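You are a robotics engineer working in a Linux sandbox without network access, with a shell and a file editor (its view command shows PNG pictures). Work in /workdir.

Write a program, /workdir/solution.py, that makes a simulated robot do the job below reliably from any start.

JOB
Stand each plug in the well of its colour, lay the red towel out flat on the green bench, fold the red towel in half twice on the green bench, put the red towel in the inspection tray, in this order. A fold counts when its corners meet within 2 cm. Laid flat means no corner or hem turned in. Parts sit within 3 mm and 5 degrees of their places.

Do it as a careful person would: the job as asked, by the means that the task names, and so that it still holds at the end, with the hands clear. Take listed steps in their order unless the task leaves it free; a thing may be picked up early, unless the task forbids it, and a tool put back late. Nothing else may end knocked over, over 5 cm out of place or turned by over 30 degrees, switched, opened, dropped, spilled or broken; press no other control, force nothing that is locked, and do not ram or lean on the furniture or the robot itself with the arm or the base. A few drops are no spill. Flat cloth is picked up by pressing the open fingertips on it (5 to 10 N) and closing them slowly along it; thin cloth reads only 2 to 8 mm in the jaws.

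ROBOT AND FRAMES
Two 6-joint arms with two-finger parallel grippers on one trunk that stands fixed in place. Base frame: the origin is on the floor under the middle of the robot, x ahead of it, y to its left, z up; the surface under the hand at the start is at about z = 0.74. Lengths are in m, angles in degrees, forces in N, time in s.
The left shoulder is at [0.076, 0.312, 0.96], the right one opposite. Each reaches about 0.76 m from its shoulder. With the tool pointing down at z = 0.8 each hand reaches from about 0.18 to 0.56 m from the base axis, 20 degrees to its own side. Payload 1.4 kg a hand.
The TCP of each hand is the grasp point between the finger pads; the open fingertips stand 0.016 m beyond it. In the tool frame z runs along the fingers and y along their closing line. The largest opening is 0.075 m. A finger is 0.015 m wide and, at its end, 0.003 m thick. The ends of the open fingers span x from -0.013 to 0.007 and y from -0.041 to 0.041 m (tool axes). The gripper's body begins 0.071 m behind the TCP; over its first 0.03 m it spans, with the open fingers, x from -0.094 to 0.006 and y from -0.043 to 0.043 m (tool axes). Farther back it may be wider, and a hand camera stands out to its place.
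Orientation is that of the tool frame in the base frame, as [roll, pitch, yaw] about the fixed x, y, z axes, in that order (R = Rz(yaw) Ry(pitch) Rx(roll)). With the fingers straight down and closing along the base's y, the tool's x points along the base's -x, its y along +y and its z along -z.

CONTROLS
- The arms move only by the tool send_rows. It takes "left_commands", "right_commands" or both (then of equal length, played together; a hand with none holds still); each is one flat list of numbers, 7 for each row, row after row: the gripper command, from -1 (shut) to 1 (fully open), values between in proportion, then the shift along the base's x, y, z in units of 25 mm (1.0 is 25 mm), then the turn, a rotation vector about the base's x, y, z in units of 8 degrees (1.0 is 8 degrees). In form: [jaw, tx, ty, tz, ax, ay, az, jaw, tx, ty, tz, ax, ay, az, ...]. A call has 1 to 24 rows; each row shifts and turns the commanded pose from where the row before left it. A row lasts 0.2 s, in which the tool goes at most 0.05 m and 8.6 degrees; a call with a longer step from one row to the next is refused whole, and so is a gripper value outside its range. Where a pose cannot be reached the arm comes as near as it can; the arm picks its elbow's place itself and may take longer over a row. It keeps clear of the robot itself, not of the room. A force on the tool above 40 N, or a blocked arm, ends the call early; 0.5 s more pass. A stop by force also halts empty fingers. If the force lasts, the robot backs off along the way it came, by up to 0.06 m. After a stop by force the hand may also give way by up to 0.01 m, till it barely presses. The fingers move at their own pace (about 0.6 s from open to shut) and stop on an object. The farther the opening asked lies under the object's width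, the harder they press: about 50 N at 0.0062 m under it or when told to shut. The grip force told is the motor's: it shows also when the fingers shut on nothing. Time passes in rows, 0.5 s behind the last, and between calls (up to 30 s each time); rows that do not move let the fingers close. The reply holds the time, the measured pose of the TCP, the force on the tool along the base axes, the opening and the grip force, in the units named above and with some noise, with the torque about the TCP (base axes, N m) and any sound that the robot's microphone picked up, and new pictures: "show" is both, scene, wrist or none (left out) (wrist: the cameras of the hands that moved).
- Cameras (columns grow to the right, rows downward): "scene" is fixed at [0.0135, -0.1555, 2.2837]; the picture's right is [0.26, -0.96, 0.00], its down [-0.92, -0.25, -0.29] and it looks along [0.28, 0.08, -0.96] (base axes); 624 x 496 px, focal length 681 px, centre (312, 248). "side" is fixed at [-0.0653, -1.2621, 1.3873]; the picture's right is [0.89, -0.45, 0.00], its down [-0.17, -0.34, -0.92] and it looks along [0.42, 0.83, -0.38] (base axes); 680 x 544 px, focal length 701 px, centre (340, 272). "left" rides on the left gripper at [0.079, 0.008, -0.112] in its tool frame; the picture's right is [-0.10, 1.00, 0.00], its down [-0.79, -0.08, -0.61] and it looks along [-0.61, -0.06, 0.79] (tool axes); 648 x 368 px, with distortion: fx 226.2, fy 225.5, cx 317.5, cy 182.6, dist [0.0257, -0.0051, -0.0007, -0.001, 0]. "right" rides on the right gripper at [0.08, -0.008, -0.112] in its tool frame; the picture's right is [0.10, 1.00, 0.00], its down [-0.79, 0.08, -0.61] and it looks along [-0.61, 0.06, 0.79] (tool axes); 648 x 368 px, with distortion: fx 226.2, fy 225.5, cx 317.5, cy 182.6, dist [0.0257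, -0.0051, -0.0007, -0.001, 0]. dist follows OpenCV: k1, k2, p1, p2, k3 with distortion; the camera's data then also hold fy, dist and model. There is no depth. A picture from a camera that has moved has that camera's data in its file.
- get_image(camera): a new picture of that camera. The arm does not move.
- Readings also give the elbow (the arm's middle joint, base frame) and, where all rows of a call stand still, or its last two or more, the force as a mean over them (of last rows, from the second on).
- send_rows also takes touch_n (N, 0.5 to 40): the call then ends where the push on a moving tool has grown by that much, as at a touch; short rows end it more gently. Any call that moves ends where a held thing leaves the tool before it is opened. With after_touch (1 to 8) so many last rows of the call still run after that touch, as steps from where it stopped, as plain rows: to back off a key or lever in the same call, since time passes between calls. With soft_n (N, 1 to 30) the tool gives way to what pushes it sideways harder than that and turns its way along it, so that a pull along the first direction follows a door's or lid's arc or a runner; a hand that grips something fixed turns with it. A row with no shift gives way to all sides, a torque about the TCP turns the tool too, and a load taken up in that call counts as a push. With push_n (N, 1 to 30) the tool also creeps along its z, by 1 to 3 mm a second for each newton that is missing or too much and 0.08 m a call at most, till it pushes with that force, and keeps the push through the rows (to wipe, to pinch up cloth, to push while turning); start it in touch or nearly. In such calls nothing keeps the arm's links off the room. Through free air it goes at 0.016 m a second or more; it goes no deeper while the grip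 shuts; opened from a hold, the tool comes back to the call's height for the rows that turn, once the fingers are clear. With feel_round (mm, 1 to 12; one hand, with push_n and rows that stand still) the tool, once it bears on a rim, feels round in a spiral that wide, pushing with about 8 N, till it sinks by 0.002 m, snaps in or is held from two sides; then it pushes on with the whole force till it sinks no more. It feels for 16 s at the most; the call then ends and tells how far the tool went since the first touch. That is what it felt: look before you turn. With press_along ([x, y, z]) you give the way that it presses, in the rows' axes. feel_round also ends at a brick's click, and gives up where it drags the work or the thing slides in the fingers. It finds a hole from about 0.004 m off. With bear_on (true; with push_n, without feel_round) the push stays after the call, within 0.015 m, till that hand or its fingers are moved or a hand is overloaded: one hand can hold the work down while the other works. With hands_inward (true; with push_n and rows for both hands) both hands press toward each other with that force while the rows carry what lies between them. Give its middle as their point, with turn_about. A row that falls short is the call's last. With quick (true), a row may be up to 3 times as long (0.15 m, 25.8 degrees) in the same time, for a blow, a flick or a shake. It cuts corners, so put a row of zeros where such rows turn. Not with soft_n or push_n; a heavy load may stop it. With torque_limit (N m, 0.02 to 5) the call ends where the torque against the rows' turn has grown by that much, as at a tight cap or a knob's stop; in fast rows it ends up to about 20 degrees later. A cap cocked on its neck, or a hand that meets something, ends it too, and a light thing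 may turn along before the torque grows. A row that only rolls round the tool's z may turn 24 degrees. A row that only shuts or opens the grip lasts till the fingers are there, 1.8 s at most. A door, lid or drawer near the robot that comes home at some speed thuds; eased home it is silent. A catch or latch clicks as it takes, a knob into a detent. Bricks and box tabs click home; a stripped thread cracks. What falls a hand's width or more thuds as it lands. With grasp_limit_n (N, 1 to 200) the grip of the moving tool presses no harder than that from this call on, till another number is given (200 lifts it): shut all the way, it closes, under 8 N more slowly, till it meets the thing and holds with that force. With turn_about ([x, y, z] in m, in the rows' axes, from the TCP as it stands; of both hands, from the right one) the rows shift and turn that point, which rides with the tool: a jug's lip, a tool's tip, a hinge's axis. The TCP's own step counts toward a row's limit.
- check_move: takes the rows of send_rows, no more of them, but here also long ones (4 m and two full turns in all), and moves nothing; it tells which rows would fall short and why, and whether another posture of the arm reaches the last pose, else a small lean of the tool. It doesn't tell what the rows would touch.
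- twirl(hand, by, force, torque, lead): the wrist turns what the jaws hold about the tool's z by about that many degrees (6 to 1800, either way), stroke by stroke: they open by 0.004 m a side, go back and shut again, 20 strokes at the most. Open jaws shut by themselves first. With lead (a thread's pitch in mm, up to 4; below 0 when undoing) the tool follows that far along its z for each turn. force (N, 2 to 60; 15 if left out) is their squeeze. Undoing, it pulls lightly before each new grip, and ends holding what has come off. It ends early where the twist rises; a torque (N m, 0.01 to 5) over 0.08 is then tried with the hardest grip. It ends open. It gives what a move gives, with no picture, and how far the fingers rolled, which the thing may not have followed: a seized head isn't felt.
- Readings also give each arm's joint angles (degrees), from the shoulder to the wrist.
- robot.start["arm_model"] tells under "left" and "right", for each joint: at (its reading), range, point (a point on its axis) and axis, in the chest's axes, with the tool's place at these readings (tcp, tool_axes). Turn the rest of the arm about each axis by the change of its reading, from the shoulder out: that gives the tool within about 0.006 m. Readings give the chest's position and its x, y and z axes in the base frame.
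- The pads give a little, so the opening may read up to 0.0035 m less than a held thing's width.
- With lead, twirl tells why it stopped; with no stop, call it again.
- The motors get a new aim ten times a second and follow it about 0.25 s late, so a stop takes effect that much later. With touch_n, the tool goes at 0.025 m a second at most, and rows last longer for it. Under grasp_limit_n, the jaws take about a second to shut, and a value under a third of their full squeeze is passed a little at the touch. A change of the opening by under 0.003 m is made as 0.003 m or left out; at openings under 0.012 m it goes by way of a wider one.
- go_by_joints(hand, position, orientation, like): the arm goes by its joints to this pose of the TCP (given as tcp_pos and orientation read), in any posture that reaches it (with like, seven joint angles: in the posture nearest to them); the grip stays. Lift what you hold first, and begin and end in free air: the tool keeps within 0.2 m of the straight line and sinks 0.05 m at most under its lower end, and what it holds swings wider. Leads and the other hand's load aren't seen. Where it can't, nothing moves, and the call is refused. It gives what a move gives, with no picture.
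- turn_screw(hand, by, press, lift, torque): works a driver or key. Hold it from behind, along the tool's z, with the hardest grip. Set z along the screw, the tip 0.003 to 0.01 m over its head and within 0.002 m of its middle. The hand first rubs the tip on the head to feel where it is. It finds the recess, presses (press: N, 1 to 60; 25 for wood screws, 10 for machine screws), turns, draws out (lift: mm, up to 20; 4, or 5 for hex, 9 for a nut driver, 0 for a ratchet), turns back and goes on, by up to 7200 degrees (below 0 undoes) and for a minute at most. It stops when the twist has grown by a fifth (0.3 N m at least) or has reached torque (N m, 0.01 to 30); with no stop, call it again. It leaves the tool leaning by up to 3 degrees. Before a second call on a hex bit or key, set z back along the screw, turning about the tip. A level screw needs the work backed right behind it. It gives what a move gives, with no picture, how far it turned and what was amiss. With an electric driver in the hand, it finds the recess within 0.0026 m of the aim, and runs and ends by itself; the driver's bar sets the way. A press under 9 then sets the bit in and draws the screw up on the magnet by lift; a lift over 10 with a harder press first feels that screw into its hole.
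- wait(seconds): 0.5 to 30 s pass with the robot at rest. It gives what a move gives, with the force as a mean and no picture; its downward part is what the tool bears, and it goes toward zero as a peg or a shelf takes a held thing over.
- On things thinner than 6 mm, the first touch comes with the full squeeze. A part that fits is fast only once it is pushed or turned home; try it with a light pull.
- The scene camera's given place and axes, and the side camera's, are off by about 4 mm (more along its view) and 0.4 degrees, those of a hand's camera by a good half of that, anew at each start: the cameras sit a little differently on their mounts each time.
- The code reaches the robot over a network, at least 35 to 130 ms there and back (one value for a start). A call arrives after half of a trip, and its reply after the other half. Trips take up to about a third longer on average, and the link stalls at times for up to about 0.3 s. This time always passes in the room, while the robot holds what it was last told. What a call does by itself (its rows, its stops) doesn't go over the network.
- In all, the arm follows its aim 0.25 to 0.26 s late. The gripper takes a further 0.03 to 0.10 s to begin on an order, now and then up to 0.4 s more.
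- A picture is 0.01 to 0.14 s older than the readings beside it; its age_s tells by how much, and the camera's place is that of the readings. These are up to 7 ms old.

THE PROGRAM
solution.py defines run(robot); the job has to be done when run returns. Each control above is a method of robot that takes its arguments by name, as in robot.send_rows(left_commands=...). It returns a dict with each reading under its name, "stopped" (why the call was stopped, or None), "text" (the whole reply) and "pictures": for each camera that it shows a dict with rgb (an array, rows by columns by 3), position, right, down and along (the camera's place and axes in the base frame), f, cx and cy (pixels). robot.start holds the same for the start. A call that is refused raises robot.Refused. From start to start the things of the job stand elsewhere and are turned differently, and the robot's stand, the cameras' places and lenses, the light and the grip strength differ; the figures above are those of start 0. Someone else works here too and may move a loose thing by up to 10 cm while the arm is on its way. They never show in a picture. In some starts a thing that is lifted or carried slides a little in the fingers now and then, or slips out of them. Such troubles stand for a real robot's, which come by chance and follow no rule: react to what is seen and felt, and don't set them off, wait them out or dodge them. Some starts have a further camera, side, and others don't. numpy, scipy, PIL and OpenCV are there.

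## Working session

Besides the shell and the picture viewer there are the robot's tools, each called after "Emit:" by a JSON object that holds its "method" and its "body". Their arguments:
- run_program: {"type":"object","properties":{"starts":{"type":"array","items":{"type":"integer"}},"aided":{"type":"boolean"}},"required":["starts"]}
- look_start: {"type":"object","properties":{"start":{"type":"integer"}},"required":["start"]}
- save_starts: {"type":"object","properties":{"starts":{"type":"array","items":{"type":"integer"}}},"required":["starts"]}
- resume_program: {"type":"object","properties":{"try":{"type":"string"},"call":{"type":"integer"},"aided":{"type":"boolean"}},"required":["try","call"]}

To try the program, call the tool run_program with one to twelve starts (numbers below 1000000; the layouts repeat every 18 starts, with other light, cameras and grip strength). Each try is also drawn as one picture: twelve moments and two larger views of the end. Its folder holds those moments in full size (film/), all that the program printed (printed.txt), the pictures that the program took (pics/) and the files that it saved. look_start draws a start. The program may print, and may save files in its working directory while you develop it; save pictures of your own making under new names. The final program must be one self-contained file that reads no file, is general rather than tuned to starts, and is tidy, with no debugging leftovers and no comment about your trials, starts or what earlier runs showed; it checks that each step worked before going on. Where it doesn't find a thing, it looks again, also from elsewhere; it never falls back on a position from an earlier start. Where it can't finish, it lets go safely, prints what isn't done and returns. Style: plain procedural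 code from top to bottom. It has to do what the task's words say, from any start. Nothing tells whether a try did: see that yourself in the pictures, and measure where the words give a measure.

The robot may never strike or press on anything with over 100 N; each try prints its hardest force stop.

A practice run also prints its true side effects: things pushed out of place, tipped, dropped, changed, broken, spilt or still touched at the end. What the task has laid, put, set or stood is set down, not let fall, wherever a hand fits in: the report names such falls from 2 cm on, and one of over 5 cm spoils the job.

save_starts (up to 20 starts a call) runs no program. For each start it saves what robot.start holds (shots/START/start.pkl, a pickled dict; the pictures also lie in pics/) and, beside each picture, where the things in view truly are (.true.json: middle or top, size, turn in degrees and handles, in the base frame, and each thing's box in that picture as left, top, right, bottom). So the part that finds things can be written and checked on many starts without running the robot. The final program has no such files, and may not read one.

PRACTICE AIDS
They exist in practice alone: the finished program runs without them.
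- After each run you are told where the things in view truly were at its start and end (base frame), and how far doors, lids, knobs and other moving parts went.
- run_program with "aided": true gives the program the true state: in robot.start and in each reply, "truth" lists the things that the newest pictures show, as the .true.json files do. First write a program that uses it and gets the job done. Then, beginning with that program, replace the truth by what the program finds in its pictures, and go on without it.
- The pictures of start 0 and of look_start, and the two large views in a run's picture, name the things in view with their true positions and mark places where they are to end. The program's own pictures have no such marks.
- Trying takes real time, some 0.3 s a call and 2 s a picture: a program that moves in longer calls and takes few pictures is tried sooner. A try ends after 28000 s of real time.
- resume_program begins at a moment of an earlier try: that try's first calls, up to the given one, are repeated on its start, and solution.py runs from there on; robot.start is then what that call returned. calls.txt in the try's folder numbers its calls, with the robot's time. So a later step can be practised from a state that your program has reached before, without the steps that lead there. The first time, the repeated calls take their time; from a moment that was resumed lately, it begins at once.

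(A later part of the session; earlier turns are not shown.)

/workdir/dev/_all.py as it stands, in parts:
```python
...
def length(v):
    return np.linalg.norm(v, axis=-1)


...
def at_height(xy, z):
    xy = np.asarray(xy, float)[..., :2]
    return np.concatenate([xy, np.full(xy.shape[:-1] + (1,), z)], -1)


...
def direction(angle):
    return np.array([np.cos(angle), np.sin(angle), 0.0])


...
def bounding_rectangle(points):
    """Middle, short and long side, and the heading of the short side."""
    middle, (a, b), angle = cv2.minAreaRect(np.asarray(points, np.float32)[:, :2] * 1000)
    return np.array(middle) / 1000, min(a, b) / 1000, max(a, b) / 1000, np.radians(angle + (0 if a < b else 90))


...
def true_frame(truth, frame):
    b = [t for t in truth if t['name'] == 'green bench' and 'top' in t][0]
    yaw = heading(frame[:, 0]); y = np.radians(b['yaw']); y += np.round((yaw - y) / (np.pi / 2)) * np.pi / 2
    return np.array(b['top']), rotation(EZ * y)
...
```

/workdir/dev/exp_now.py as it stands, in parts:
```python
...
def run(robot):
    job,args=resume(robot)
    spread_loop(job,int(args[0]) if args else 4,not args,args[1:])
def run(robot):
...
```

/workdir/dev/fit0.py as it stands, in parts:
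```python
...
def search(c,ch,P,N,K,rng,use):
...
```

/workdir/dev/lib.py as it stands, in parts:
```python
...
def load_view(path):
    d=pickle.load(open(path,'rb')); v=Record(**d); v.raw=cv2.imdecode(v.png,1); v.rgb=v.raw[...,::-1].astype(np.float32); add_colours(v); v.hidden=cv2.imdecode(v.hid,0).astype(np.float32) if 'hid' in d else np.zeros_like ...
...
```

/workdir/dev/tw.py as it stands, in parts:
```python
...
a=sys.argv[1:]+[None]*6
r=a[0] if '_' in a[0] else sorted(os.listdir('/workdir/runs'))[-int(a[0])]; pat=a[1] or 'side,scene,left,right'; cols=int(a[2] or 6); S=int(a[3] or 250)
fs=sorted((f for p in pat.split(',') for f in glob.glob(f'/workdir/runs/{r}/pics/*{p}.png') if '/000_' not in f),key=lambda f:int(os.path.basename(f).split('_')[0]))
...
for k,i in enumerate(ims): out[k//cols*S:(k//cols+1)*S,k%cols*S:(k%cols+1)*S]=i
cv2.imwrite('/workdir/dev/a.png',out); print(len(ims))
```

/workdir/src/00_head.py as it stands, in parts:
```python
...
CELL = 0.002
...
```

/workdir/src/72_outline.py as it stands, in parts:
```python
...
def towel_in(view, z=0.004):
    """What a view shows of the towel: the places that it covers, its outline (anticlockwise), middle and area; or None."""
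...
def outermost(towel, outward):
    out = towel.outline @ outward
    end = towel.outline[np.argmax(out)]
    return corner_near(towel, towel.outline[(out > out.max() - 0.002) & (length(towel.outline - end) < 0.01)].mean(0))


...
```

Emit:
{"method": "run_program", "body": {"starts": [1,2,4,5,6,7,8,11,12,17], "aided": true}}

```text
start 1: the program ran to its end; ended at 803 s after 474 calls; force stops 0; side effects: none; picture: runs/022_start1/film.png
truly, at the start (base frame, m): white setting plug middle [0.23, 0.391, 0.768], turned 150.0 degrees; yellow setting plug middle [0.64, 0.278, 0.768], turned -84.0 degrees; orange setting plug middle [0.283, 0.259, 0.768], turned 3.0 degrees; green setting plug middle [0.556, 0.181, 0.768], turned 161.0 degrees; blue setting plug middle [0.724, 0.249, 0.768], turned 119.0 degrees; black setting plug middle [0.336, 0.363, 0.768], turned 127.0 degrees; red towel middle [0.327, 0.046, 0.756], its own corners [[0.357, 0.03, 0.741], [0.42, -0.052, 0.756], [0.258, 0.083, 0.741], [0.241, 0.174, 0.741]], 27% lying open; green bench top [0.548, -0.03, 0.74], turned -90.0 degrees; inspection tray top [0.447, -0.32, 0.744], turned -90.0 degrees; inspection tray middle [0.408, -0.32, 0.752], turned -90.0 degrees; inspection leaflet middle [0.738, -0.096, 0.873], turned -80.0 degrees
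truly, at the end (base frame, m): white setting plug middle [0.294, -0.218, 0.776], turned 135.0 degrees; yellow setting plug middle [0.294, -0.258, 0.776], turned -89.0 degrees; orange setting plug middle [0.294, -0.298, 0.776], turned -119.0 degrees; green setting plug middle [0.294, -0.338, 0.776], turned 45.0 degrees; blue setting plug middle [0.294, -0.378, 0.776], turned -30.0 degrees; black setting plug middle [0.294, -0.418, 0.776], turned -1.0 degrees; red towel middle [0.337, -0.01, 0.744], its own corners [[0.248, 0.176, 0.749], [0.473, 0.153, 0.741], [0.482, -0.192, 0.747], [0.247, -0.171, 0.743]], 75% lying open; green bench top [0.548, -0.03, 0.74], turned -90.0 degrees; inspection tray top [0.447, -0.32, 0.744], turned -90.0 degrees; inspection tray middle [0.408, -0.32, 0.752], turned -90.0 degrees

start 2: the program ran to its end; ended at 822 s after 482 calls; force stops 0; side effects: none; picture: runs/022_start2/film.png
truly, at the start (base frame, m): white setting plug middle [0.621, 0.112, 0.768], turned 6.0 degrees; yellow setting plug middle [0.265, 0.163, 0.768], turned -144.0 degrees; orange setting plug middle [0.527, 0.217, 0.768], turned 103.0 degrees; green setting plug middle [0.441, 0.154, 0.768], turned -73.0 degrees; blue setting plug middle [0.66, 0.29, 0.768], turned -126.0 degrees; black setting plug middle [0.409, 0.214, 0.768], turned -71.0 degrees; red towel middle [0.349, 0.006, 0.758], its own corners [[0.382, 0.002, 0.741], [0.411, -0.108, 0.752], [0.309, 0.059, 0.741], [0.335, 0.137, 0.741]], 24% lying open; green bench top [0.548, -0.13, 0.74], turned -90.0 degrees; inspection tray top [0.447, -0.42, 0.744], turned -90.0 degrees; inspection tray middle [0.408, -0.42, 0.752], turned -90.0 degrees; inspection leaflet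 middle [0.704, -0.142, 0.873], turned -92.0 degrees
truly, at the end (base frame, m): white setting plug middle [0.294, -0.318, 0.776], turned 6.0 degrees; yellow setting plug middle [0.294, -0.358, 0.776], turned 95.0 degrees; orange setting plug middle [0.294, -0.398, 0.776], turned -46.0 degrees; green setting plug middle [0.294, -0.438, 0.776], turned 135.0 degrees; blue setting plug middle [0.294, -0.478, 0.776], turned 61.0 degrees; black setting plug middle [0.294, -0.518, 0.776], turned 134.0 degrees; red towel middle [0.378, 0.009, 0.742], its own corners [[0.249, -0.165, 0.766], [0.552, -0.152, 0.741], [0.545, 0.19, 0.748], [0.24, 0.165, 0.763]], 91% lying open; green bench top [0.548, -0.13, 0.74], turned -90.0 degrees; inspection tray top [0.447, -0.42, 0.744], turned -90.0 degrees; inspection tray middle [0.408, -0.42, 0.752], turned -90.0 degrees

start 4: the program ran to its end; ended at 759 s after 437 calls; force stops 1, the hardest at 40 N; side effects: none; picture: runs/022_start4/film.png
truly, at the start (base frame, m): white setting plug middle [0.525, 0.079, 0.768], turned 179.0 degrees; yellow setting plug middle [0.493, 0.199, 0.768], turned 60.0 degrees; orange setting plug middle [0.728, 0.174, 0.768], turned 74.0 degrees; green setting plug middle [0.587, 0.031, 0.768], turned -170.0 degrees; blue setting plug middle [0.695, 0.104, 0.768], turned -94.0 degrees; black setting plug middle [0.344, 0.108, 0.768], turned -169.0 degrees; red towel middle [0.451, -0.1, 0.758], its own corners [[0.479, -0.095, 0.741], [0.57, -0.155, 0.751], [0.362, -0.089, 0.741], [0.358, 0.009, 0.741]], 26% lying open; green bench top [0.598, -0.18, 0.74], turned -90.0 degrees; inspection tray top [0.497, -0.47, 0.744], turned -90.0 degrees; inspection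 tray middle [0.458, -0.47, 0.752], turned -90.0 degrees
truly, at the end (base frame, m): white setting plug middle [0.344, -0.368, 0.776], turned 133.0 degrees; yellow setting plug middle [0.344, -0.408, 0.776], turned -66.0 degrees; orange setting plug middle [0.344, -0.448, 0.776], turned -61.0 degrees; green setting plug middle [0.344, -0.488, 0.776], turned 115.0 degrees; blue setting plug middle [0.344, -0.528, 0.776], turned 132.0 degrees; black setting plug middle [0.344, -0.568, 0.776], turned 101.0 degrees; red towel middle [0.432, 0.02, 0.743], its own corners [[0.261, -0.145, 0.754], [0.289, 0.149, 0.741], [0.552, 0.191, 0.741], [0.54, -0.159, 0.741]], 86% lying open; green bench top [0.598, -0.18, 0.74], turned -90.0 degrees; inspection tray top [0.497, -0.47, 0.744], turned -90.0 degrees

start 5: the program ran to its end; ended at 696 s after 410 calls; force stops 0; side effects: none; picture: runs/022_start5/film.png
truly, at the start (base frame, m): white setting plug middle [0.359, 0.187, 0.768], turned -33.0 degrees; yellow setting plug middle [0.316, 0.2, 0.768], turned -112.0 degrees; orange setting plug middle [0.542, 0.149, 0.768], turned 27.0 degrees; green setting plug middle [0.463, 0.13, 0.768], turned -95.0 degrees; blue setting plug middle [0.477, 0.247, 0.768], turned -91.0 degrees; black setting plug middle [0.356, 0.131, 0.768], turned -125.0 degrees; red towel middle [0.462, -0.087, 0.76], its own corners [[0.484, -0.096, 0.741], [0.523, -0.2, 0.755], [0.392, -0.033, 0.741], [0.467, 0.024, 0.741]], 21% lying open; green bench top [0.598, -0.18, 0.74], turned -90.0 degrees; inspection tray top [0.497, -0.47, 0.744], turned -90.0 degrees; inspection tray middle [0.458, -0.47, 0.752], turned -90.0 degrees
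truly, at the end (base frame, m): white setting plug middle [0.344, -0.368, 0.776], turned -136.0 degrees; yellow setting plug middle [0.344, -0.408, 0.776], turned -105.0 degrees; orange setting plug middle [0.344, -0.448, 0.776], turned -92.0 degrees; green setting plug middle [0.344, -0.488, 0.776], turned 58.0 degrees; blue setting plug middle [0.344, -0.528, 0.776], turned 134.0 degrees; black setting plug middle [0.344, -0.568, 0.776], turned -46.0 degrees; red towel middle [0.422, 0.004, 0.742], its own corners [[0.297, -0.167, 0.743], [0.589, -0.179, 0.741], [0.598, 0.177, 0.749], [0.302, 0.181, 0.754]], 92% lying open; green bench top [0.598, -0.18, 0.74], turned -90.0 degrees; inspection tray top [0.497, -0.47, 0.744], turned -90.0 degrees

start 6: the program ran to its end; ended at 817 s after 490 calls; force stops 0; side effects: none; picture: runs/022_start6/film.png
truly, at the start (base frame, m): white setting plug middle [0.675, 0.288, 0.768], turned 141.0 degrees; yellow setting plug middle [0.437, 0.335, 0.768], turned -81.0 degrees; orange setting plug middle [0.41, 0.199, 0.768], turned 144.0 degrees; green setting plug middle [0.507, 0.178, 0.768], turned -54.0 degrees; blue setting plug middle [0.511, 0.254, 0.768], turned 129.0 degrees; black setting plug middle [0.321, 0.242, 0.768], turned -107.0 degrees; red towel middle [0.301, 0.063, 0.758], its own corners [[0.324, 0.057, 0.741], [0.392, -0.026, 0.754], [0.227, 0.094, 0.744], [0.22, 0.181, 0.744]], 23% lying open; green bench top [0.498, -0.08, 0.74], turned -90.0 degrees; inspection tray top [0.397, -0.37, 0.744], turned -90.0 degrees; inspection tray middle [0.358, -0.37, 0.752], turned -90.0 degrees; inspection leaflet middle [0.692, -0.062, 0.873], turned -81.0 degrees
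truly, at the end (base frame, m): white setting plug middle [0.244, -0.268, 0.776], turned 120.0 degrees; yellow setting plug middle [0.244, -0.308, 0.776], turned 119.0 degrees; orange setting plug middle [0.244, -0.348, 0.776], turned 30.0 degrees; green setting plug middle [0.244, -0.388, 0.776], turned 30.0 degrees; blue setting plug middle [0.244, -0.428, 0.776], turned 74.0 degrees; black setting plug middle [0.244, -0.468, 0.776], turned 58.0 degrees; red towel middle [0.365, 0.008, 0.741], its own corners [[0.532, 0.193, 0.741], [0.185, 0.16, 0.745], [0.202, -0.168, 0.755], [0.546, -0.161, 0.741]], 98% lying open; green bench top [0.498, -0.08, 0.74], turned -90.0 degrees; inspection tray top [0.397, -0.37, 0.744], turned -90.0 degrees; inspection tray middle [0.358, -0.37, 0.752], turned -90.0 degrees

start 7: the program ran to its end; ended at 819 s after 477 calls; force stops 0; side effects: none; picture: runs/022_start7/film.png
truly, at the start (base frame, m): white setting plug middle [0.707, 0.467, 0.768], turned -52.0 degrees; yellow setting plug middle [0.333, 0.413, 0.768], turned 90.0 degrees; orange setting plug middle [0.522, 0.375, 0.768], turned -20.0 degrees; green setting plug middle [0.414, 0.453, 0.768], turned 10.0 degrees; blue setting plug middle [0.6, 0.386, 0.768], turned -123.0 degrees; black setting plug middle [0.306, 0.336, 0.768], turned 174.0 degrees; red towel middle [0.467, 0.256, 0.761], its own corners [[0.489, 0.259, 0.741], [0.561, 0.174, 0.757], [0.412, 0.286, 0.757], [0.397, 0.374, 0.741]], 21% lying open; green bench top [0.598, 0.12, 0.74], turned -90.0 degrees; inspection tray top [0.497, -0.17, 0.744], turned -90.0 degrees; inspection tray middle [0.458, -0.17, 0.752], turned -90.0 degrees
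truly, at the end (base frame, m): white setting plug middle [0.344, -0.068, 0.776], turned -14.0 degrees; yellow setting plug middle [0.344, -0.108, 0.776], turned 90.0 degrees; orange setting plug middle [0.344, -0.148, 0.776], turned -125.0 degrees; green setting plug middle [0.344, -0.188, 0.776], turned -65.0 degrees; blue setting plug middle [0.344, -0.228, 0.776], turned 103.0 degrees; black setting plug middle [0.344, -0.268, 0.776], turned -63.0 degrees; red towel middle [0.423, 0.189, 0.741], its own corners [[0.589, 0.373, 0.742], [0.591, 0.023, 0.756], [0.297, 0.015, 0.758], [0.287, 0.35, 0.751]], 91% lying open; green bench top [0.598, 0.12, 0.74], turned -90.0 degrees; inspection tray top [0.497, -0.17, 0.744], turned -90.0 degrees; inspection tray middle [0.458, -0.17, 0.752], turned -90.0 degrees

start 8: the program ran to its end; ended at 885 s after 503 calls; force stops 0; side effects: none; picture: runs/022_start8/film.png
truly, at the start (base frame, m): white setting plug middle [0.403, 0.33, 0.768], turned 75.0 degrees; yellow setting plug middle [0.625, 0.302, 0.768], turned 171.0 degrees; orange setting plug middle [0.577, 0.373, 0.768], turned 108.0 degrees; green setting plug middle [0.695, 0.293, 0.768], turned -113.0 degrees; blue setting plug middle [0.55, 0.084, 0.768], turned 148.0 degrees; black setting plug middle [0.281, 0.305, 0.768], turned -84.0 degrees; red towel middle [0.456, 0.0, 0.759], its own corners [[0.483, 0.005, 0.741], [0.57, -0.045, 0.752], [0.392, -0.01, 0.741], [0.355, 0.081, 0.741]], 22% lying open; green bench top [0.598, -0.08, 0.74], turned -90.0 degrees; inspection tray top [0.497, -0.37, 0.744], turned -90.0 degrees; inspection tray middle [0.458, -0.37, 0.752], turned -90.0 degrees
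truly, at the end (base frame, m): white setting plug middle [0.344, -0.268, 0.776], turned -118.0 degrees; yellow setting plug middle [0.344, -0.308, 0.776], turned 32.0 degrees; orange setting plug middle [0.345, -0.348, 0.776], turned 30.0 degrees; green setting plug middle [0.344, -0.388, 0.776], turned 91.0 degrees; blue setting plug middle [0.344, -0.428, 0.776], turned 134.0 degrees; black setting plug middle [0.345, -0.468, 0.776], turned 91.0 degrees; red towel middle [0.428, 0.009, 0.742], its own corners [[0.595, 0.188, 0.741], [0.598, -0.165, 0.741], [0.292, -0.165, 0.745], [0.3, 0.167, 0.748]], 91% lying open; green bench top [0.598, -0.08, 0.74], turned -90.0 degrees; inspection tray top [0.497, -0.37, 0.744], turned -90.0 degrees; inspection tray middle [0.458, -0.37, 0.752], turned -90.0 degrees

start 11: the program ran to its end; ended at 852 s after 469 calls; force stops 0; side effects: none; picture: runs/022_start11/film.png
truly, at the start (base frame, m): white setting plug middle [0.432, 0.257, 0.768], turned -109.0 degrees; yellow setting plug middle [0.654, 0.299, 0.768], turned -28.0 degrees; orange setting plug middle [0.495, 0.306, 0.768], turned 30.0 degrees; green setting plug middle [0.309, 0.129, 0.768], turned -99.0 degrees; blue setting plug middle [0.409, 0.4, 0.768], turned 115.0 degrees; black setting plug middle [0.497, 0.198, 0.768], turned 17.0 degrees; red towel middle [0.41, 0.078, 0.757], its own corners [[0.44, 0.092, 0.741], [0.529, 0.039, 0.75], [0.338, 0.073, 0.741], [0.311, 0.169, 0.741]], 25% lying open; green bench top [0.598, -0.03, 0.74], turned -90.0 degrees; inspection tray top [0.497, -0.32, 0.744], turned -90.0 degrees; inspection tray middle [0.458, -0.32, 0.752], turned -90.0 degrees
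truly, at the end (base frame, m): white setting plug middle [0.344, -0.218, 0.776], turned 164.0 degrees; yellow setting plug middle [0.344, -0.258, 0.776], turned -28.0 degrees; orange setting plug middle [0.344, -0.298, 0.776], turned -59.0 degrees; green setting plug middle [0.344, -0.338, 0.776], turned 52.0 degrees; blue setting plug middle [0.344, -0.378, 0.776], turned -91.0 degrees; black setting plug middle [0.344, -0.418, 0.776], turned -76.0 degrees; red towel middle [0.413, 0.033, 0.742], its own corners [[0.598, -0.126, 0.741], [0.311, -0.156, 0.749], [0.31, 0.187, 0.75], [0.567, 0.228, 0.741]], 87% lying open; green bench top [0.598, -0.03, 0.74], turned -90.0 degrees; inspection tray top [0.497, -0.32, 0.744], turned -90.0 degrees; inspection tray middle [0.458, -0.32, 0.752], turned -90.0 degrees

start 12: the program ran to its end; ended at 971 s after 549 calls; force stops 0; side effects: none; picture: runs/022_start12/film.png
truly, at the start (base frame, m): white setting plug middle [0.325, 0.283, 0.768], turned 27.0 degrees; yellow setting plug middle [0.533, 0.31, 0.768], turned 163.0 degrees; orange setting plug middle [0.417, 0.279, 0.768], turned 159.0 degrees; green setting plug middle [0.455, 0.207, 0.768], turned -61.0 degrees; blue setting plug middle [0.681, 0.32, 0.768], turned 149.0 degrees; black setting plug middle [0.411, 0.138, 0.768], turned -64.0 degrees; red towel middle [0.436, 0.061, 0.759], its own corners [[0.485, 0.07, 0.741], [0.518, -0.04, 0.757], [0.371, 0.094, 0.741], [0.415, 0.189, 0.777]], 28% lying open; green bench top [0.598, -0.08, 0.74], turned -90.0 degrees; inspection tray top [0.497, -0.37, 0.744], turned -90.0 degrees; inspection tray middle [0.458, -0.37, 0.752], turned -90.0 degrees
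truly, at the end (base frame, m): white setting plug middle [0.344, -0.268, 0.776], turned -138.0 degrees; yellow setting plug middle [0.344, -0.308, 0.776], turned 164.0 degrees; orange setting plug middle [0.344, -0.348, 0.776], turned -15.0 degrees; green setting plug middle [0.344, -0.388, 0.776], turned 118.0 degrees; blue setting plug middle [0.344, -0.428, 0.776], turned 29.0 degrees; black setting plug middle [0.4, 0.094, 0.768], turned -60.0 degrees; red towel middle [0.415, -0.004, 0.747], its own corners [[0.564, -0.197, 0.741], [0.577, 0.149, 0.741], [0.276, 0.163, 0.754], [0.305, -0.119, 0.742]], 77% lying open; green bench top [0.598, -0.08, 0.74], turned -90.0 degrees; inspection tray top [0.497, -0.37, 0.744], turned -90.0 degrees; inspection tray middle [0.458, -0.37, 0.752], turned -90.0 degrees
TROUBLE not in their wells: the black plugs

start 17: the program ran to its end; ended at 808 s after 485 calls; force stops 0; side effects: none; picture: runs/022_start17/film.png
truly, at the start (base frame, m): white setting plug middle [0.47, 0.254, 0.768], turned -156.0 degrees; yellow setting plug middle [0.366, 0.202, 0.768], turned -70.0 degrees; orange setting plug middle [0.634, 0.201, 0.768], turned 170.0 degrees; green setting plug middle [0.484, 0.191, 0.768], turned -59.0 degrees; blue setting plug middle [0.682, 0.169, 0.768], turned -165.0 degrees; black setting plug middle [0.388, 0.126, 0.768], turned 45.0 degrees; red towel middle [0.426, -0.046, 0.761], its own corners [[0.448, -0.043, 0.741], [0.511, -0.125, 0.76], [0.376, -0.023, 0.741], [0.352, 0.061, 0.747]], 20% lying open; green bench top [0.648, -0.13, 0.74], turned -90.0 degrees; inspection tray top [0.547, -0.42, 0.744], turned -90.0 degrees; inspection tray middle [0.508, -0.42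, 0.752], turned -90.0 degrees
truly, at the end (base frame, m): white setting plug middle [0.394, -0.318, 0.776], turned 119.0 degrees; yellow setting plug middle [0.394, -0.358, 0.776], turned 30.0 degrees; orange setting plug middle [0.394, -0.398, 0.776], turned -179.0 degrees; green setting plug middle [0.394, -0.438, 0.776], turned -166.0 degrees; blue setting plug middle [0.394, -0.478, 0.776], turned 30.0 degrees; black setting plug middle [0.394, -0.518, 0.776], turned 135.0 degrees; red towel middle [0.46, -0.026, 0.743], its own corners [[0.609, 0.137, 0.741], [0.592, -0.196, 0.741], [0.362, -0.188, 0.748], [0.352, 0.153, 0.75]], 84% lying open; green bench top [0.648, -0.13, 0.74], turned -90.0 degrees; inspection tray top [0.547, -0.42, 0.744], turned -90.0 degrees; inspection tray middle [0.508, -0.42, 0.752], turned -90.0 degrees
```

```bash
cd /workdir; cat > dev/tl.sh <<'E'
#!/bin/bash
# compact towel log of runs matching a prefix
cd /workdir; for r in $(ls runs | grep "^$1"); do echo -n "$r: "; python3 - runs/$r/notes.txt <<'P'
import sys,re
L=open(sys.argv[1]).read().split('\n'); k=[i for i,l in enumerate(L) if 'CHECKPOINT plugs' in l]; L=L[k[0] if k else 0:]
o=[]
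for l in L:
    if 'CHECKPOINT' in l: o.append('<%s@%s>'%(l.split()[2],l.split()[4]))
    elif ' TOWEL ' in l and ('look' in l or ' end ' in l or 'laid' in l): o.append(l.split()[2][:4]+'='+re.search(r'open (\S+)',l).group(1))
    elif 'pinched' in l: o.append('p%s%.1f'%(l.split()[2][0],1000*float(re.search(r' w (\S+)',l).group(1))))
    elif 'taut' in l: o.append('taut%.3f'%float(l.split()[3]))
    elif 'DRAG' in l: o.append('DRAG')
    elif 'BY HEM' in l: o.append('HEM')
    elif 'SLIPPED' in l or 'STOP' in l and 'changed by as much' not in l or 'moved None' in l: o.append(l[l.index(']')+1:][:40])
print(' '.join(o))
P
done
E
chmod +x dev/tl.sh; dev/tl.sh 022; cat > dev/ends.py <<'E'
# ends.py PREFIX [cam] [n]: last n crops of a camera in each run
import sys,os,subprocess,cv2,numpy as np
cam=sys.argv[2] if len(sys.argv)>2 else 'scene'; n=int(sys.argv[3]) if len(sys.argv)>3 else 1; S=int(sys.argv[4]) if len(sys.argv)>4 else 280; ims=[]
for r in sorted(os.listdir('/workdir/runs')):
    if r.startswith(sys.argv[1]):
        subprocess.run(['python3','/workdir/dev/tw.py',r,cam,str(n),str(S),str(-n)],capture_output=True); i=cv2.imread('/workdir/dev/a.png'); cv2.putText(i,r[4:],(2,S-6),0,0.5,(0,255,255),1)
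        ims+= [i[:,k*S:(k+1)*S] for k in range(i.shape[1]//S)]
cols=max(n,1500//S//n*n); out=np.zeros((-(-len(ims)//cols)*S,cols*S,3),np.uint8)
for k,i in enumerate(ims): out[k//cols*S:(k//cols+1)*S,k%cols*S:(k%cols+1)*S]=i
cv2.imwrite('/workdir/dev/a.png',out)
E
python3 dev/ends.py 022
```

```text
022_start1: <plugs@298> look=0.27 <s0@300> DRAG pl0.0 pl2.7 pr2.4 taut0.455 laid=0.5 pl1.5 taut0.334 laid=0.76 look=0.79 <s1@388> HEM pl2.1 pr1.5 taut0.329 laid=0.72 look=0.71 <s2@432> HEM pl2.1 pr2.4 taut0.329 laid=0.74 end=0.75 <end@474>
022_start11: <plugs@293> look=0.25 <s0@295> DRAG pl2.0 pr2.0 taut0.509 laid=0.48 pl0.0 pl2.0 taut0.336 laid=0.88 look=0.87 <s1@388> HEM pl2.3 pr1.6 taut0.342 laid=0.85 look=0.85 <s2@429> HEM pl2.3 pr2.0 taut0.346 laid=0.84 end=0.87 <end@469>
022_start12: <plugs@329> look=0.17 <s0@331> DRAG pl0.0  STOP stopped in row 3 (left hand): the  pl2.3 pr2.3 taut0.347 laid=0.38 pl1.9 taut0.248 laid=0.45 look=0.47 <s1@424> DRAG pl1.5 pr2.3 taut0.483 laid=0.56 pl1.7 taut0.289 laid=0.74 look=0.74 <s2@506> HEM pl1.7 pr1.7 taut0.334 laid=0.78 end=0.77 <end@549>
022_start17: <plugs@266> look=0.2 <s0@268> DRAG pl1.6 pr0.2 pr1.6 taut0.379 laid=0.83 pl0.0 pl1.6 taut0.449 laid=0.4 look=0.51 <s1@375> HEM pl2.0 pr0.0  STOP stopped in row 3 (right hand): the pr0.0 pr2.2 taut0.305 laid=0.83 look=0.85 <s2@441> HEM pl1.6 pr2.5 taut0.347 laid=0.82 end=0.84 <end@485>
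022_start2: <plugs@290> look=0.24 <s0@292> DRAG pr0.0 pr2.2 pl1.5 taut0.514 laid=0.45 pr0.0 pr2.0 taut0.343 laid=0.87 look=0.89 <s1@398> HEM pl1.5 pr1.8 taut0.339 laid=0.91 look=0.88 <s2@440> HEM pl1.8 pr1.8 taut0.340 laid=0.91 end=0.91 <end@482>
022_start4: <plugs@270> look=0.26 <s0@272> DRAG pr4.3 pl2.0 taut0.429 laid=0.46 pr1.5 taut0.298 laid=0.72 look=0.74 <s1@354> HEM pl1.9 pr1.7 taut0.314 laid=0.75 look=0.77 <s2@397> HEM pl2.6 pr1.9 taut0.308 laid=0.8 end=0.86 <end@437>
022_start5: <plugs@233> look=0.21 <s0@235> DRAG pr2.0 pl1.0 taut0.501 laid=0.46 pr1.9 taut0.340 laid=0.9 look=0.9 <s1@321> HEM pl1.9 pr2.4 taut0.340 laid=0.86 look=0.91 <s2@361> HEM pl0.0  STOP stopped in row 3 (left hand): the  pl2.4 pr2.4 taut0.329 laid=0.91 end=0.92 <end@410>
022_start6: <plugs@338> look=0.23 <s0@341> DRAG pl2.1 pr2.4 taut0.488 laid=0.54 pl0.0 pl0.0  STOP stopped in row 3 (left hand): the  pl2.1 taut0.309 laid=0.8 look=0.8 <s1@448> HEM pl2.4 pr1.8 taut0.335 laid=0.92 look=0.98 <s2@490>
022_start7: <plugs@289> look=0.21 <s0@291> DRAG pl0.0  STOP stopped in row 3 (left hand): the  pl2.5 pr2.2 taut0.438 laid=0.49 pl2.0 taut0.338 laid=0.84 look=0.86 <s1@388> HEM pl2.5 pr2.2 taut0.359 laid=0.82 look=0.85 <s2@433> HEM pl1.7 pr1.7 taut0.336 laid=0.91 end=0.91 <end@477>
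022_start8: <plugs@309> look=0.22 <s0@311> DRAG pl1.1 pr2.2 taut0.488 laid=0.57 pl0.0 pl1.9 taut0.304 laid=0.79 look=0.82 <s1@399> HEM pl2.2 pr0.0  STOP stopped in row 3 (right hand): the pr3.0 taut0.337 laid=0.81 look=0.83 <s2@450> HEM pl2.2 pr1.6 pr2.2 taut0.309 laid=0.9 end=0.91 <end@503>
```

View /workdir/dev/a.png

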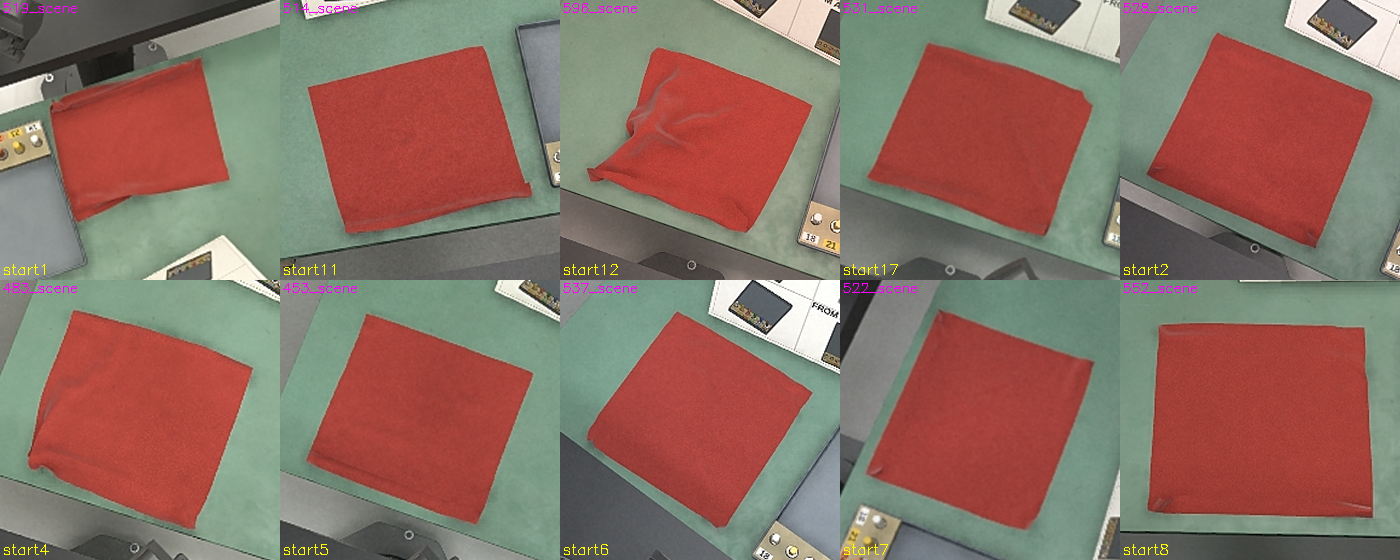

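```bash
cd /workdir; for r in runs/022*; do echo -n "$r $(ls $r/pics | grep -c side); "; done; echo; grep -v "\] view\|  tip \|STOP.*changed by as much" runs/022_start5/notes.txt | tail -32 | cut -c1-210; python3 dev/tw.py 022_start5 side,left,right 5 300 -15
```

```text
runs/022_start1 26; runs/022_start11 26; runs/022_start12 30; runs/022_start17 26; runs/022_start2 26; runs/022_start4 26; runs/022_start5 26; runs/022_start6 20; runs/022_start7 26; runs/022_start8 26; 
[311] TOWEL hanging [ 0.064  0.006  0.358  0.052 -0.022  0.04   0.033  0.327  0.025  0.042  0.349  0.367] open 0.07 top 0.371 sides [0.344 0.319 0.35  0.343]
[314] TOWEL laid [-0.296  0.001  0.003  0.002 -0.009  0.001 -0.004  0.346  0.008 -0.309  0.343  0.014] open 0.9 top 0.017 sides [0.342 0.298 0.355 0.305]
[314]   tips [-0.308  0.353  0.008] [-0.309  0.017  0.01 ]
[320] TOWEL look1 [-0.292 -0.004  0.003  0.    -0.008  0.001 -0.003  0.348  0.008 -0.308  0.337  0.021] open 0.9 top 0.021 sides [0.342 0.292 0.356 0.305]
[321] CHECKPOINT s1 call 321 clock 543.6
[321] area 0.1109 hems [(0.0, 0.316, [((2, 0.007), 106), ((3, 0.013), 101)]), (0.0, 0.342, [((3, 0.013), 101), ((0, 0.024), 107)]), (0.2, 0.345, [((1, 0.006), 111), ((2, 0.007), 106)])]
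[321] BY HEM 0.0349 0.7568 [(array([-0.314,  0.336,  0.   ]), 41, 0), (array([-0.309,  0.006,  0.   ]), -50, 0)]
[324] corner moved [-0.004  0.003  0.   ]
[330] pinched left [-0.313  0.327  0.017] F [-1.9, 2.0, 10.0] w 0.0019 35.2  [-0.278 -0.668  1.587] [-0.187 -0.385  1.381] [  6.525 -11.448   1.478]
[334] corner moved [-0.001 -0.004  0.   ]
[340] pinched right [-0.304  0.015  0.017] F [-1.2, -1.9, 11.0] w 0.0024 34.5  [0.463 0.043 2.054] [-0.09   1.255  0.742] [ 7.898 11.225  0.583]
[350]   taut 6 0.3399 [5.728 5.48 ]
[351] TOWEL hanging [0.055 0.004 0.368 0.058 0.007 0.056 0.045 0.363 0.056 0.059 0.368 0.365] open 0.07 top 0.376 sides [0.364 0.312 0.356 0.309]
[354] TOWEL laid [-0.304  0.004  0.01  -0.005  0.021  0.001 -0.026  0.378  0.009 -0.302  0.365  0.005] open 0.86 top 0.024 sides [0.361 0.3   0.358 0.276]
[354]   tips [-0.305  0.354  0.011] [-0.306  0.018  0.011]
[360] TOWEL look2 [-0.3    0.002  0.002 -0.004  0.022  0.001 -0.028  0.377  0.008 -0.321  0.35   0.014] open 0.91 top 0.014 sides [0.349 0.297 0.356 0.294]
[361] CHECKPOINT s2 call 361 clock 615.0
[361] area 0.1113 hems [(0.0, 0.316, [((2, 0.006), 105), ((3, 0.022), 101)]), (0.2, 0.343, [((1, 0.007), 112), ((2, 0.006), 105)]), (0.4, 0.341, [((3, 0.022), 101), ((0, 0.015), 114)])]
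[361] BY HEM 0.4306 1.7951 [(array([-0.338,  0.336,  0.   ]), 71, 0), (array([-0.309,  0.014,  0.   ]), -38, 0)]
[364] corner moved [0.001 0.006 0.   ]
[369] pinched left [-0.327  0.332  0.017] F [-1.5, 1.9, 8.8] w 0.0 29.8  [-0.019 -0.718  1.864] [-0.203 -1.617  1.358] [10.372 -6.897  1.429]
[370] STOP stopped in row 3 (left hand): the held thing left the tool; the commanded pose is now the measured one
[373] corner moved [ 0.    -0.004  0.   ]
[379] pinched left [-0.323  0.324  0.017] F [-1.1, 0.5, 9.3] w 0.0024 35.5  [ 0.491 -0.171  1.608] [ 0.292 -1.398  0.865] [10.226 -7.665  1.214]
[383] corner moved [-0.    -0.004  0.   ]
[390] pinched right [-0.305  0.024  0.017] F [-1.5, -2.0, 10.9] w 0.0024 35.4  [ 0.716 -0.121  1.852] [0.149 0.504 0.835] [ 6.682 12.19   0.821]
[399]   taut 5 0.3289 [4.939 4.865]
[400] TOWEL hanging [0.048 0.012 0.356 0.041 0.01  0.047 0.048 0.367 0.049 0.03  0.365 0.368] open 0.1 top 0.373 sides [0.354 0.309 0.357 0.32 ]
[403] TOWEL laid [-0.307  0.013  0.007 -0.009  0.001  0.001  0.     0.357  0.008 -0.308  0.361  0.026] open 0.91 top 0.031 sides [0.349 0.298 0.356 0.309]
[403]   tips [-0.307  0.35   0.01 ] [-0.308  0.024  0.011]
[409] TOWEL end [-0.301  0.013  0.003 -0.009  0.001  0.001  0.     0.357  0.009 -0.296  0.361  0.014] open 0.92 top 0.021 sides [0.348 0.292 0.356 0.296]
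[410] CHECKPOINT end call 410 clock 695.8
15
```

View /workdir/dev/a.png

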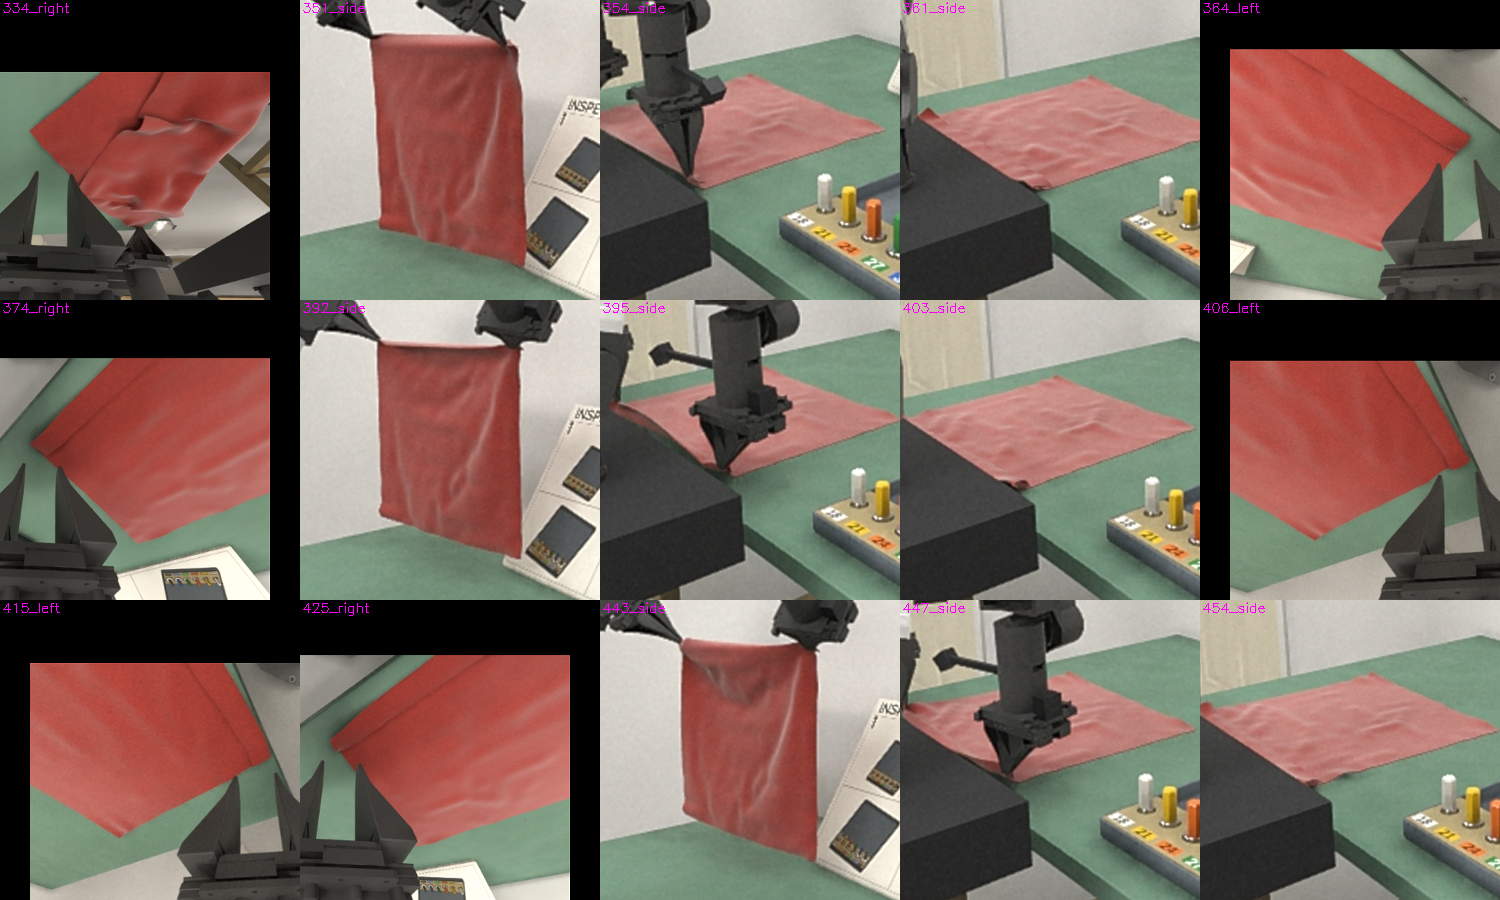

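```bash
cd /workdir; cat >> src/72_outline.py <<'E'


def four_corners(towel):
    """The corners (anticlockwise) of a towel that lies about as a rectangle. Beside its tip, each has the place where
    the lines of its two sides meet."""
    middle, short, long, yaw = bounding_rectangle(towel.outline)
    offsets, lines = towel.outline - at_height(middle, 0.0), []
    for side in range(4):
        out, along = direction(yaw + side * np.pi / 2), direction(yaw + (side + 1) * np.pi / 2)
        near = (np.abs(offsets @ along) < 0.38 * (long, short)[side % 2]) & (offsets @ out > 0)
        slope, reach = np.polyfit(offsets[near] @ along, offsets[near] @ out + CELL / 2, 1) if near.sum() > 4 else (0.0, 0.0)
        lines.append(np.r_[(out - slope * along)[:2], reach])
    corners = []
    for side in range(4):
        pair, outward = np.array([lines[side - 1], lines[side]]), direction(yaw + (side - 0.5) * np.pi / 2)
        meeting = at_height(middle + np.linalg.lstsq(pair[:, :2], pair[:, 2], rcond=None)[0], 0.0)
        corners.append(Record(tip=outermost(towel, outward).tip, inward=-outward, meeting=meeting))
    return corners


def shape_of(towel):
    """The lengths of the four sides, and by how much each corner falls short."""
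    corners = four_corners(towel)
    meetings = np.array([corner.meeting for corner in corners])
    return length(np.roll(meetings, -1, 0) - meetings), np.array([(corner.tip - corner.meeting) @ corner.inward for corner in corners])
E
cat > dev/t36.py <<'E'
from lib import *
import sys
rows=[]
for r in sorted(glob.glob('/workdir/runs/0*')):
    if int(r.split('/')[-1][:3])<int(sys.argv[1]): continue
    for f in sorted(glob.glob(r+'/v/*scene.pkl')):
        d=pickle.load(open(f,'rb')); t=[x for x in d['truth'] or [] if x['name']=='red towel']
        if not t or t[-1]['lies_open']<float(sys.argv[2]): continue
        v=load_view(f); T=towel_in(v); s,g=shape_of(T); o,fr=_all.true_frame(d['truth0'],d['frame']); C=(np.array(t[-1]['own_corners'])-o)@fr
        K=four_corners(T); k=[np.argmin(length(C-c.tip)) for c in K]
        rows.append((t[-1]['lies_open'],r[-11:],f[-13:-10],round(T.area/0.352**2,3),(s*1000).round().astype(int),(g*1000).round().astype(int),'true in',np.array([1000*(C[i]-c.meeting)@c.inward for i,c in zip(k,K)]).round().astype(int),'z',(C[k,2]*1000).round().astype(int)))
for x in sorted(rows,key=lambda x:-x[0]): print(*x)
E
cd dev; python3 t36.py 21 0.86
```

```text
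Traceback (most recent call last):
  File "/workdir/dev/t36.py", line 9, in <module>
    v=load_view(f); T=towel_in(v); s,g=shape_of(T); o,fr=_all.true_frame(d['truth0'],d['frame']); C=(np.array(t[-1]['own_corners'])-o)@fr
                                                         ^^^^
NameError: name '_all' is not defined. Did you mean: 'all'?
```

```bash
cd /workdir/dev; sed -i 's/_all\.true_frame/true_frame/' t36.py; python3 t36.py 21 0.86 2>&1 | cut -c1-160
```

```text
0.98 021_start14 008 0.967 [346 341 351 351] [ 3  5  8 16] true in [-2 -3 -3 16] z [ 2  1 -4 19]
0.98 /022_start6 065 0.976 [351 352 348 344] [ 6 10 16  9] true in [-1  1 10  4] z [ 1  1  5 15]
0.92 /022_start5 059 0.904 [349 320 350 323] [9 9 5 4] true in [18 19 -1 -1] z [14  3  1  9]
0.91 /022_start2 064 0.908 [351 323 350 321] [11  6  6  7] true in [ 7  1 21 16] z [ 1  8 23 26]
0.91 /022_start5 055 0.898 [351 322 346 316] [5 6 4 6] true in [-1  1 18 11] z [ 1  8 14  2]
0.91 /022_start7 066 0.899 [348 319 351 320] [16  7  6  7] true in [ 7 -3 18 19] z [16  2 11 18]
0.91 /022_start8 071 0.909 [356 322 348 322] [7 7 6 9] true in [29 12 -1  3] z [8 5 1 1]
0.9 /022_start5 052 0.895 [346 314 349 324] [3 3 4 5] true in [15 16 -2 -1] z [21  3  1  8]
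0.89 022_start17 053 0.731 [260 213 324 397] [ 54 -47 -67  41] true in [108 -87 -63  34] z [  7 -42   1   1]
0.89 /022_start2 058 0.88 [351 297 350 328] [3 6 4 4] true in [14 37 -2 -1] z [20  8  1  7]
0.88 /022_start2 061 0.875 [335 324 354 308] [-10  10   9   7] true in [-7 22  4  2] z [32 11  3  6]
0.87 022_start11 063 0.862 [351 291 346 321] [8 3 3 0] true in [ 1 -3 29 11] z [ 1  1  8 16]
0.87 022_start11 069 0.858 [356 303 342 308] [ 8  5 13 -5] true in [ 2 -1 39  5] z [ 1  1 10  9]
0.86 /022_start4 062 0.852 [322 327 358 303] [ 8 11 14 13] true in [26  3 29 28] z [ 1 14  1  1]
0.86 /022_start7 060 0.845 [343 285 351 323] [6 7 9 6] true in [17 38  1 -2] z [6 2 9 1]
```

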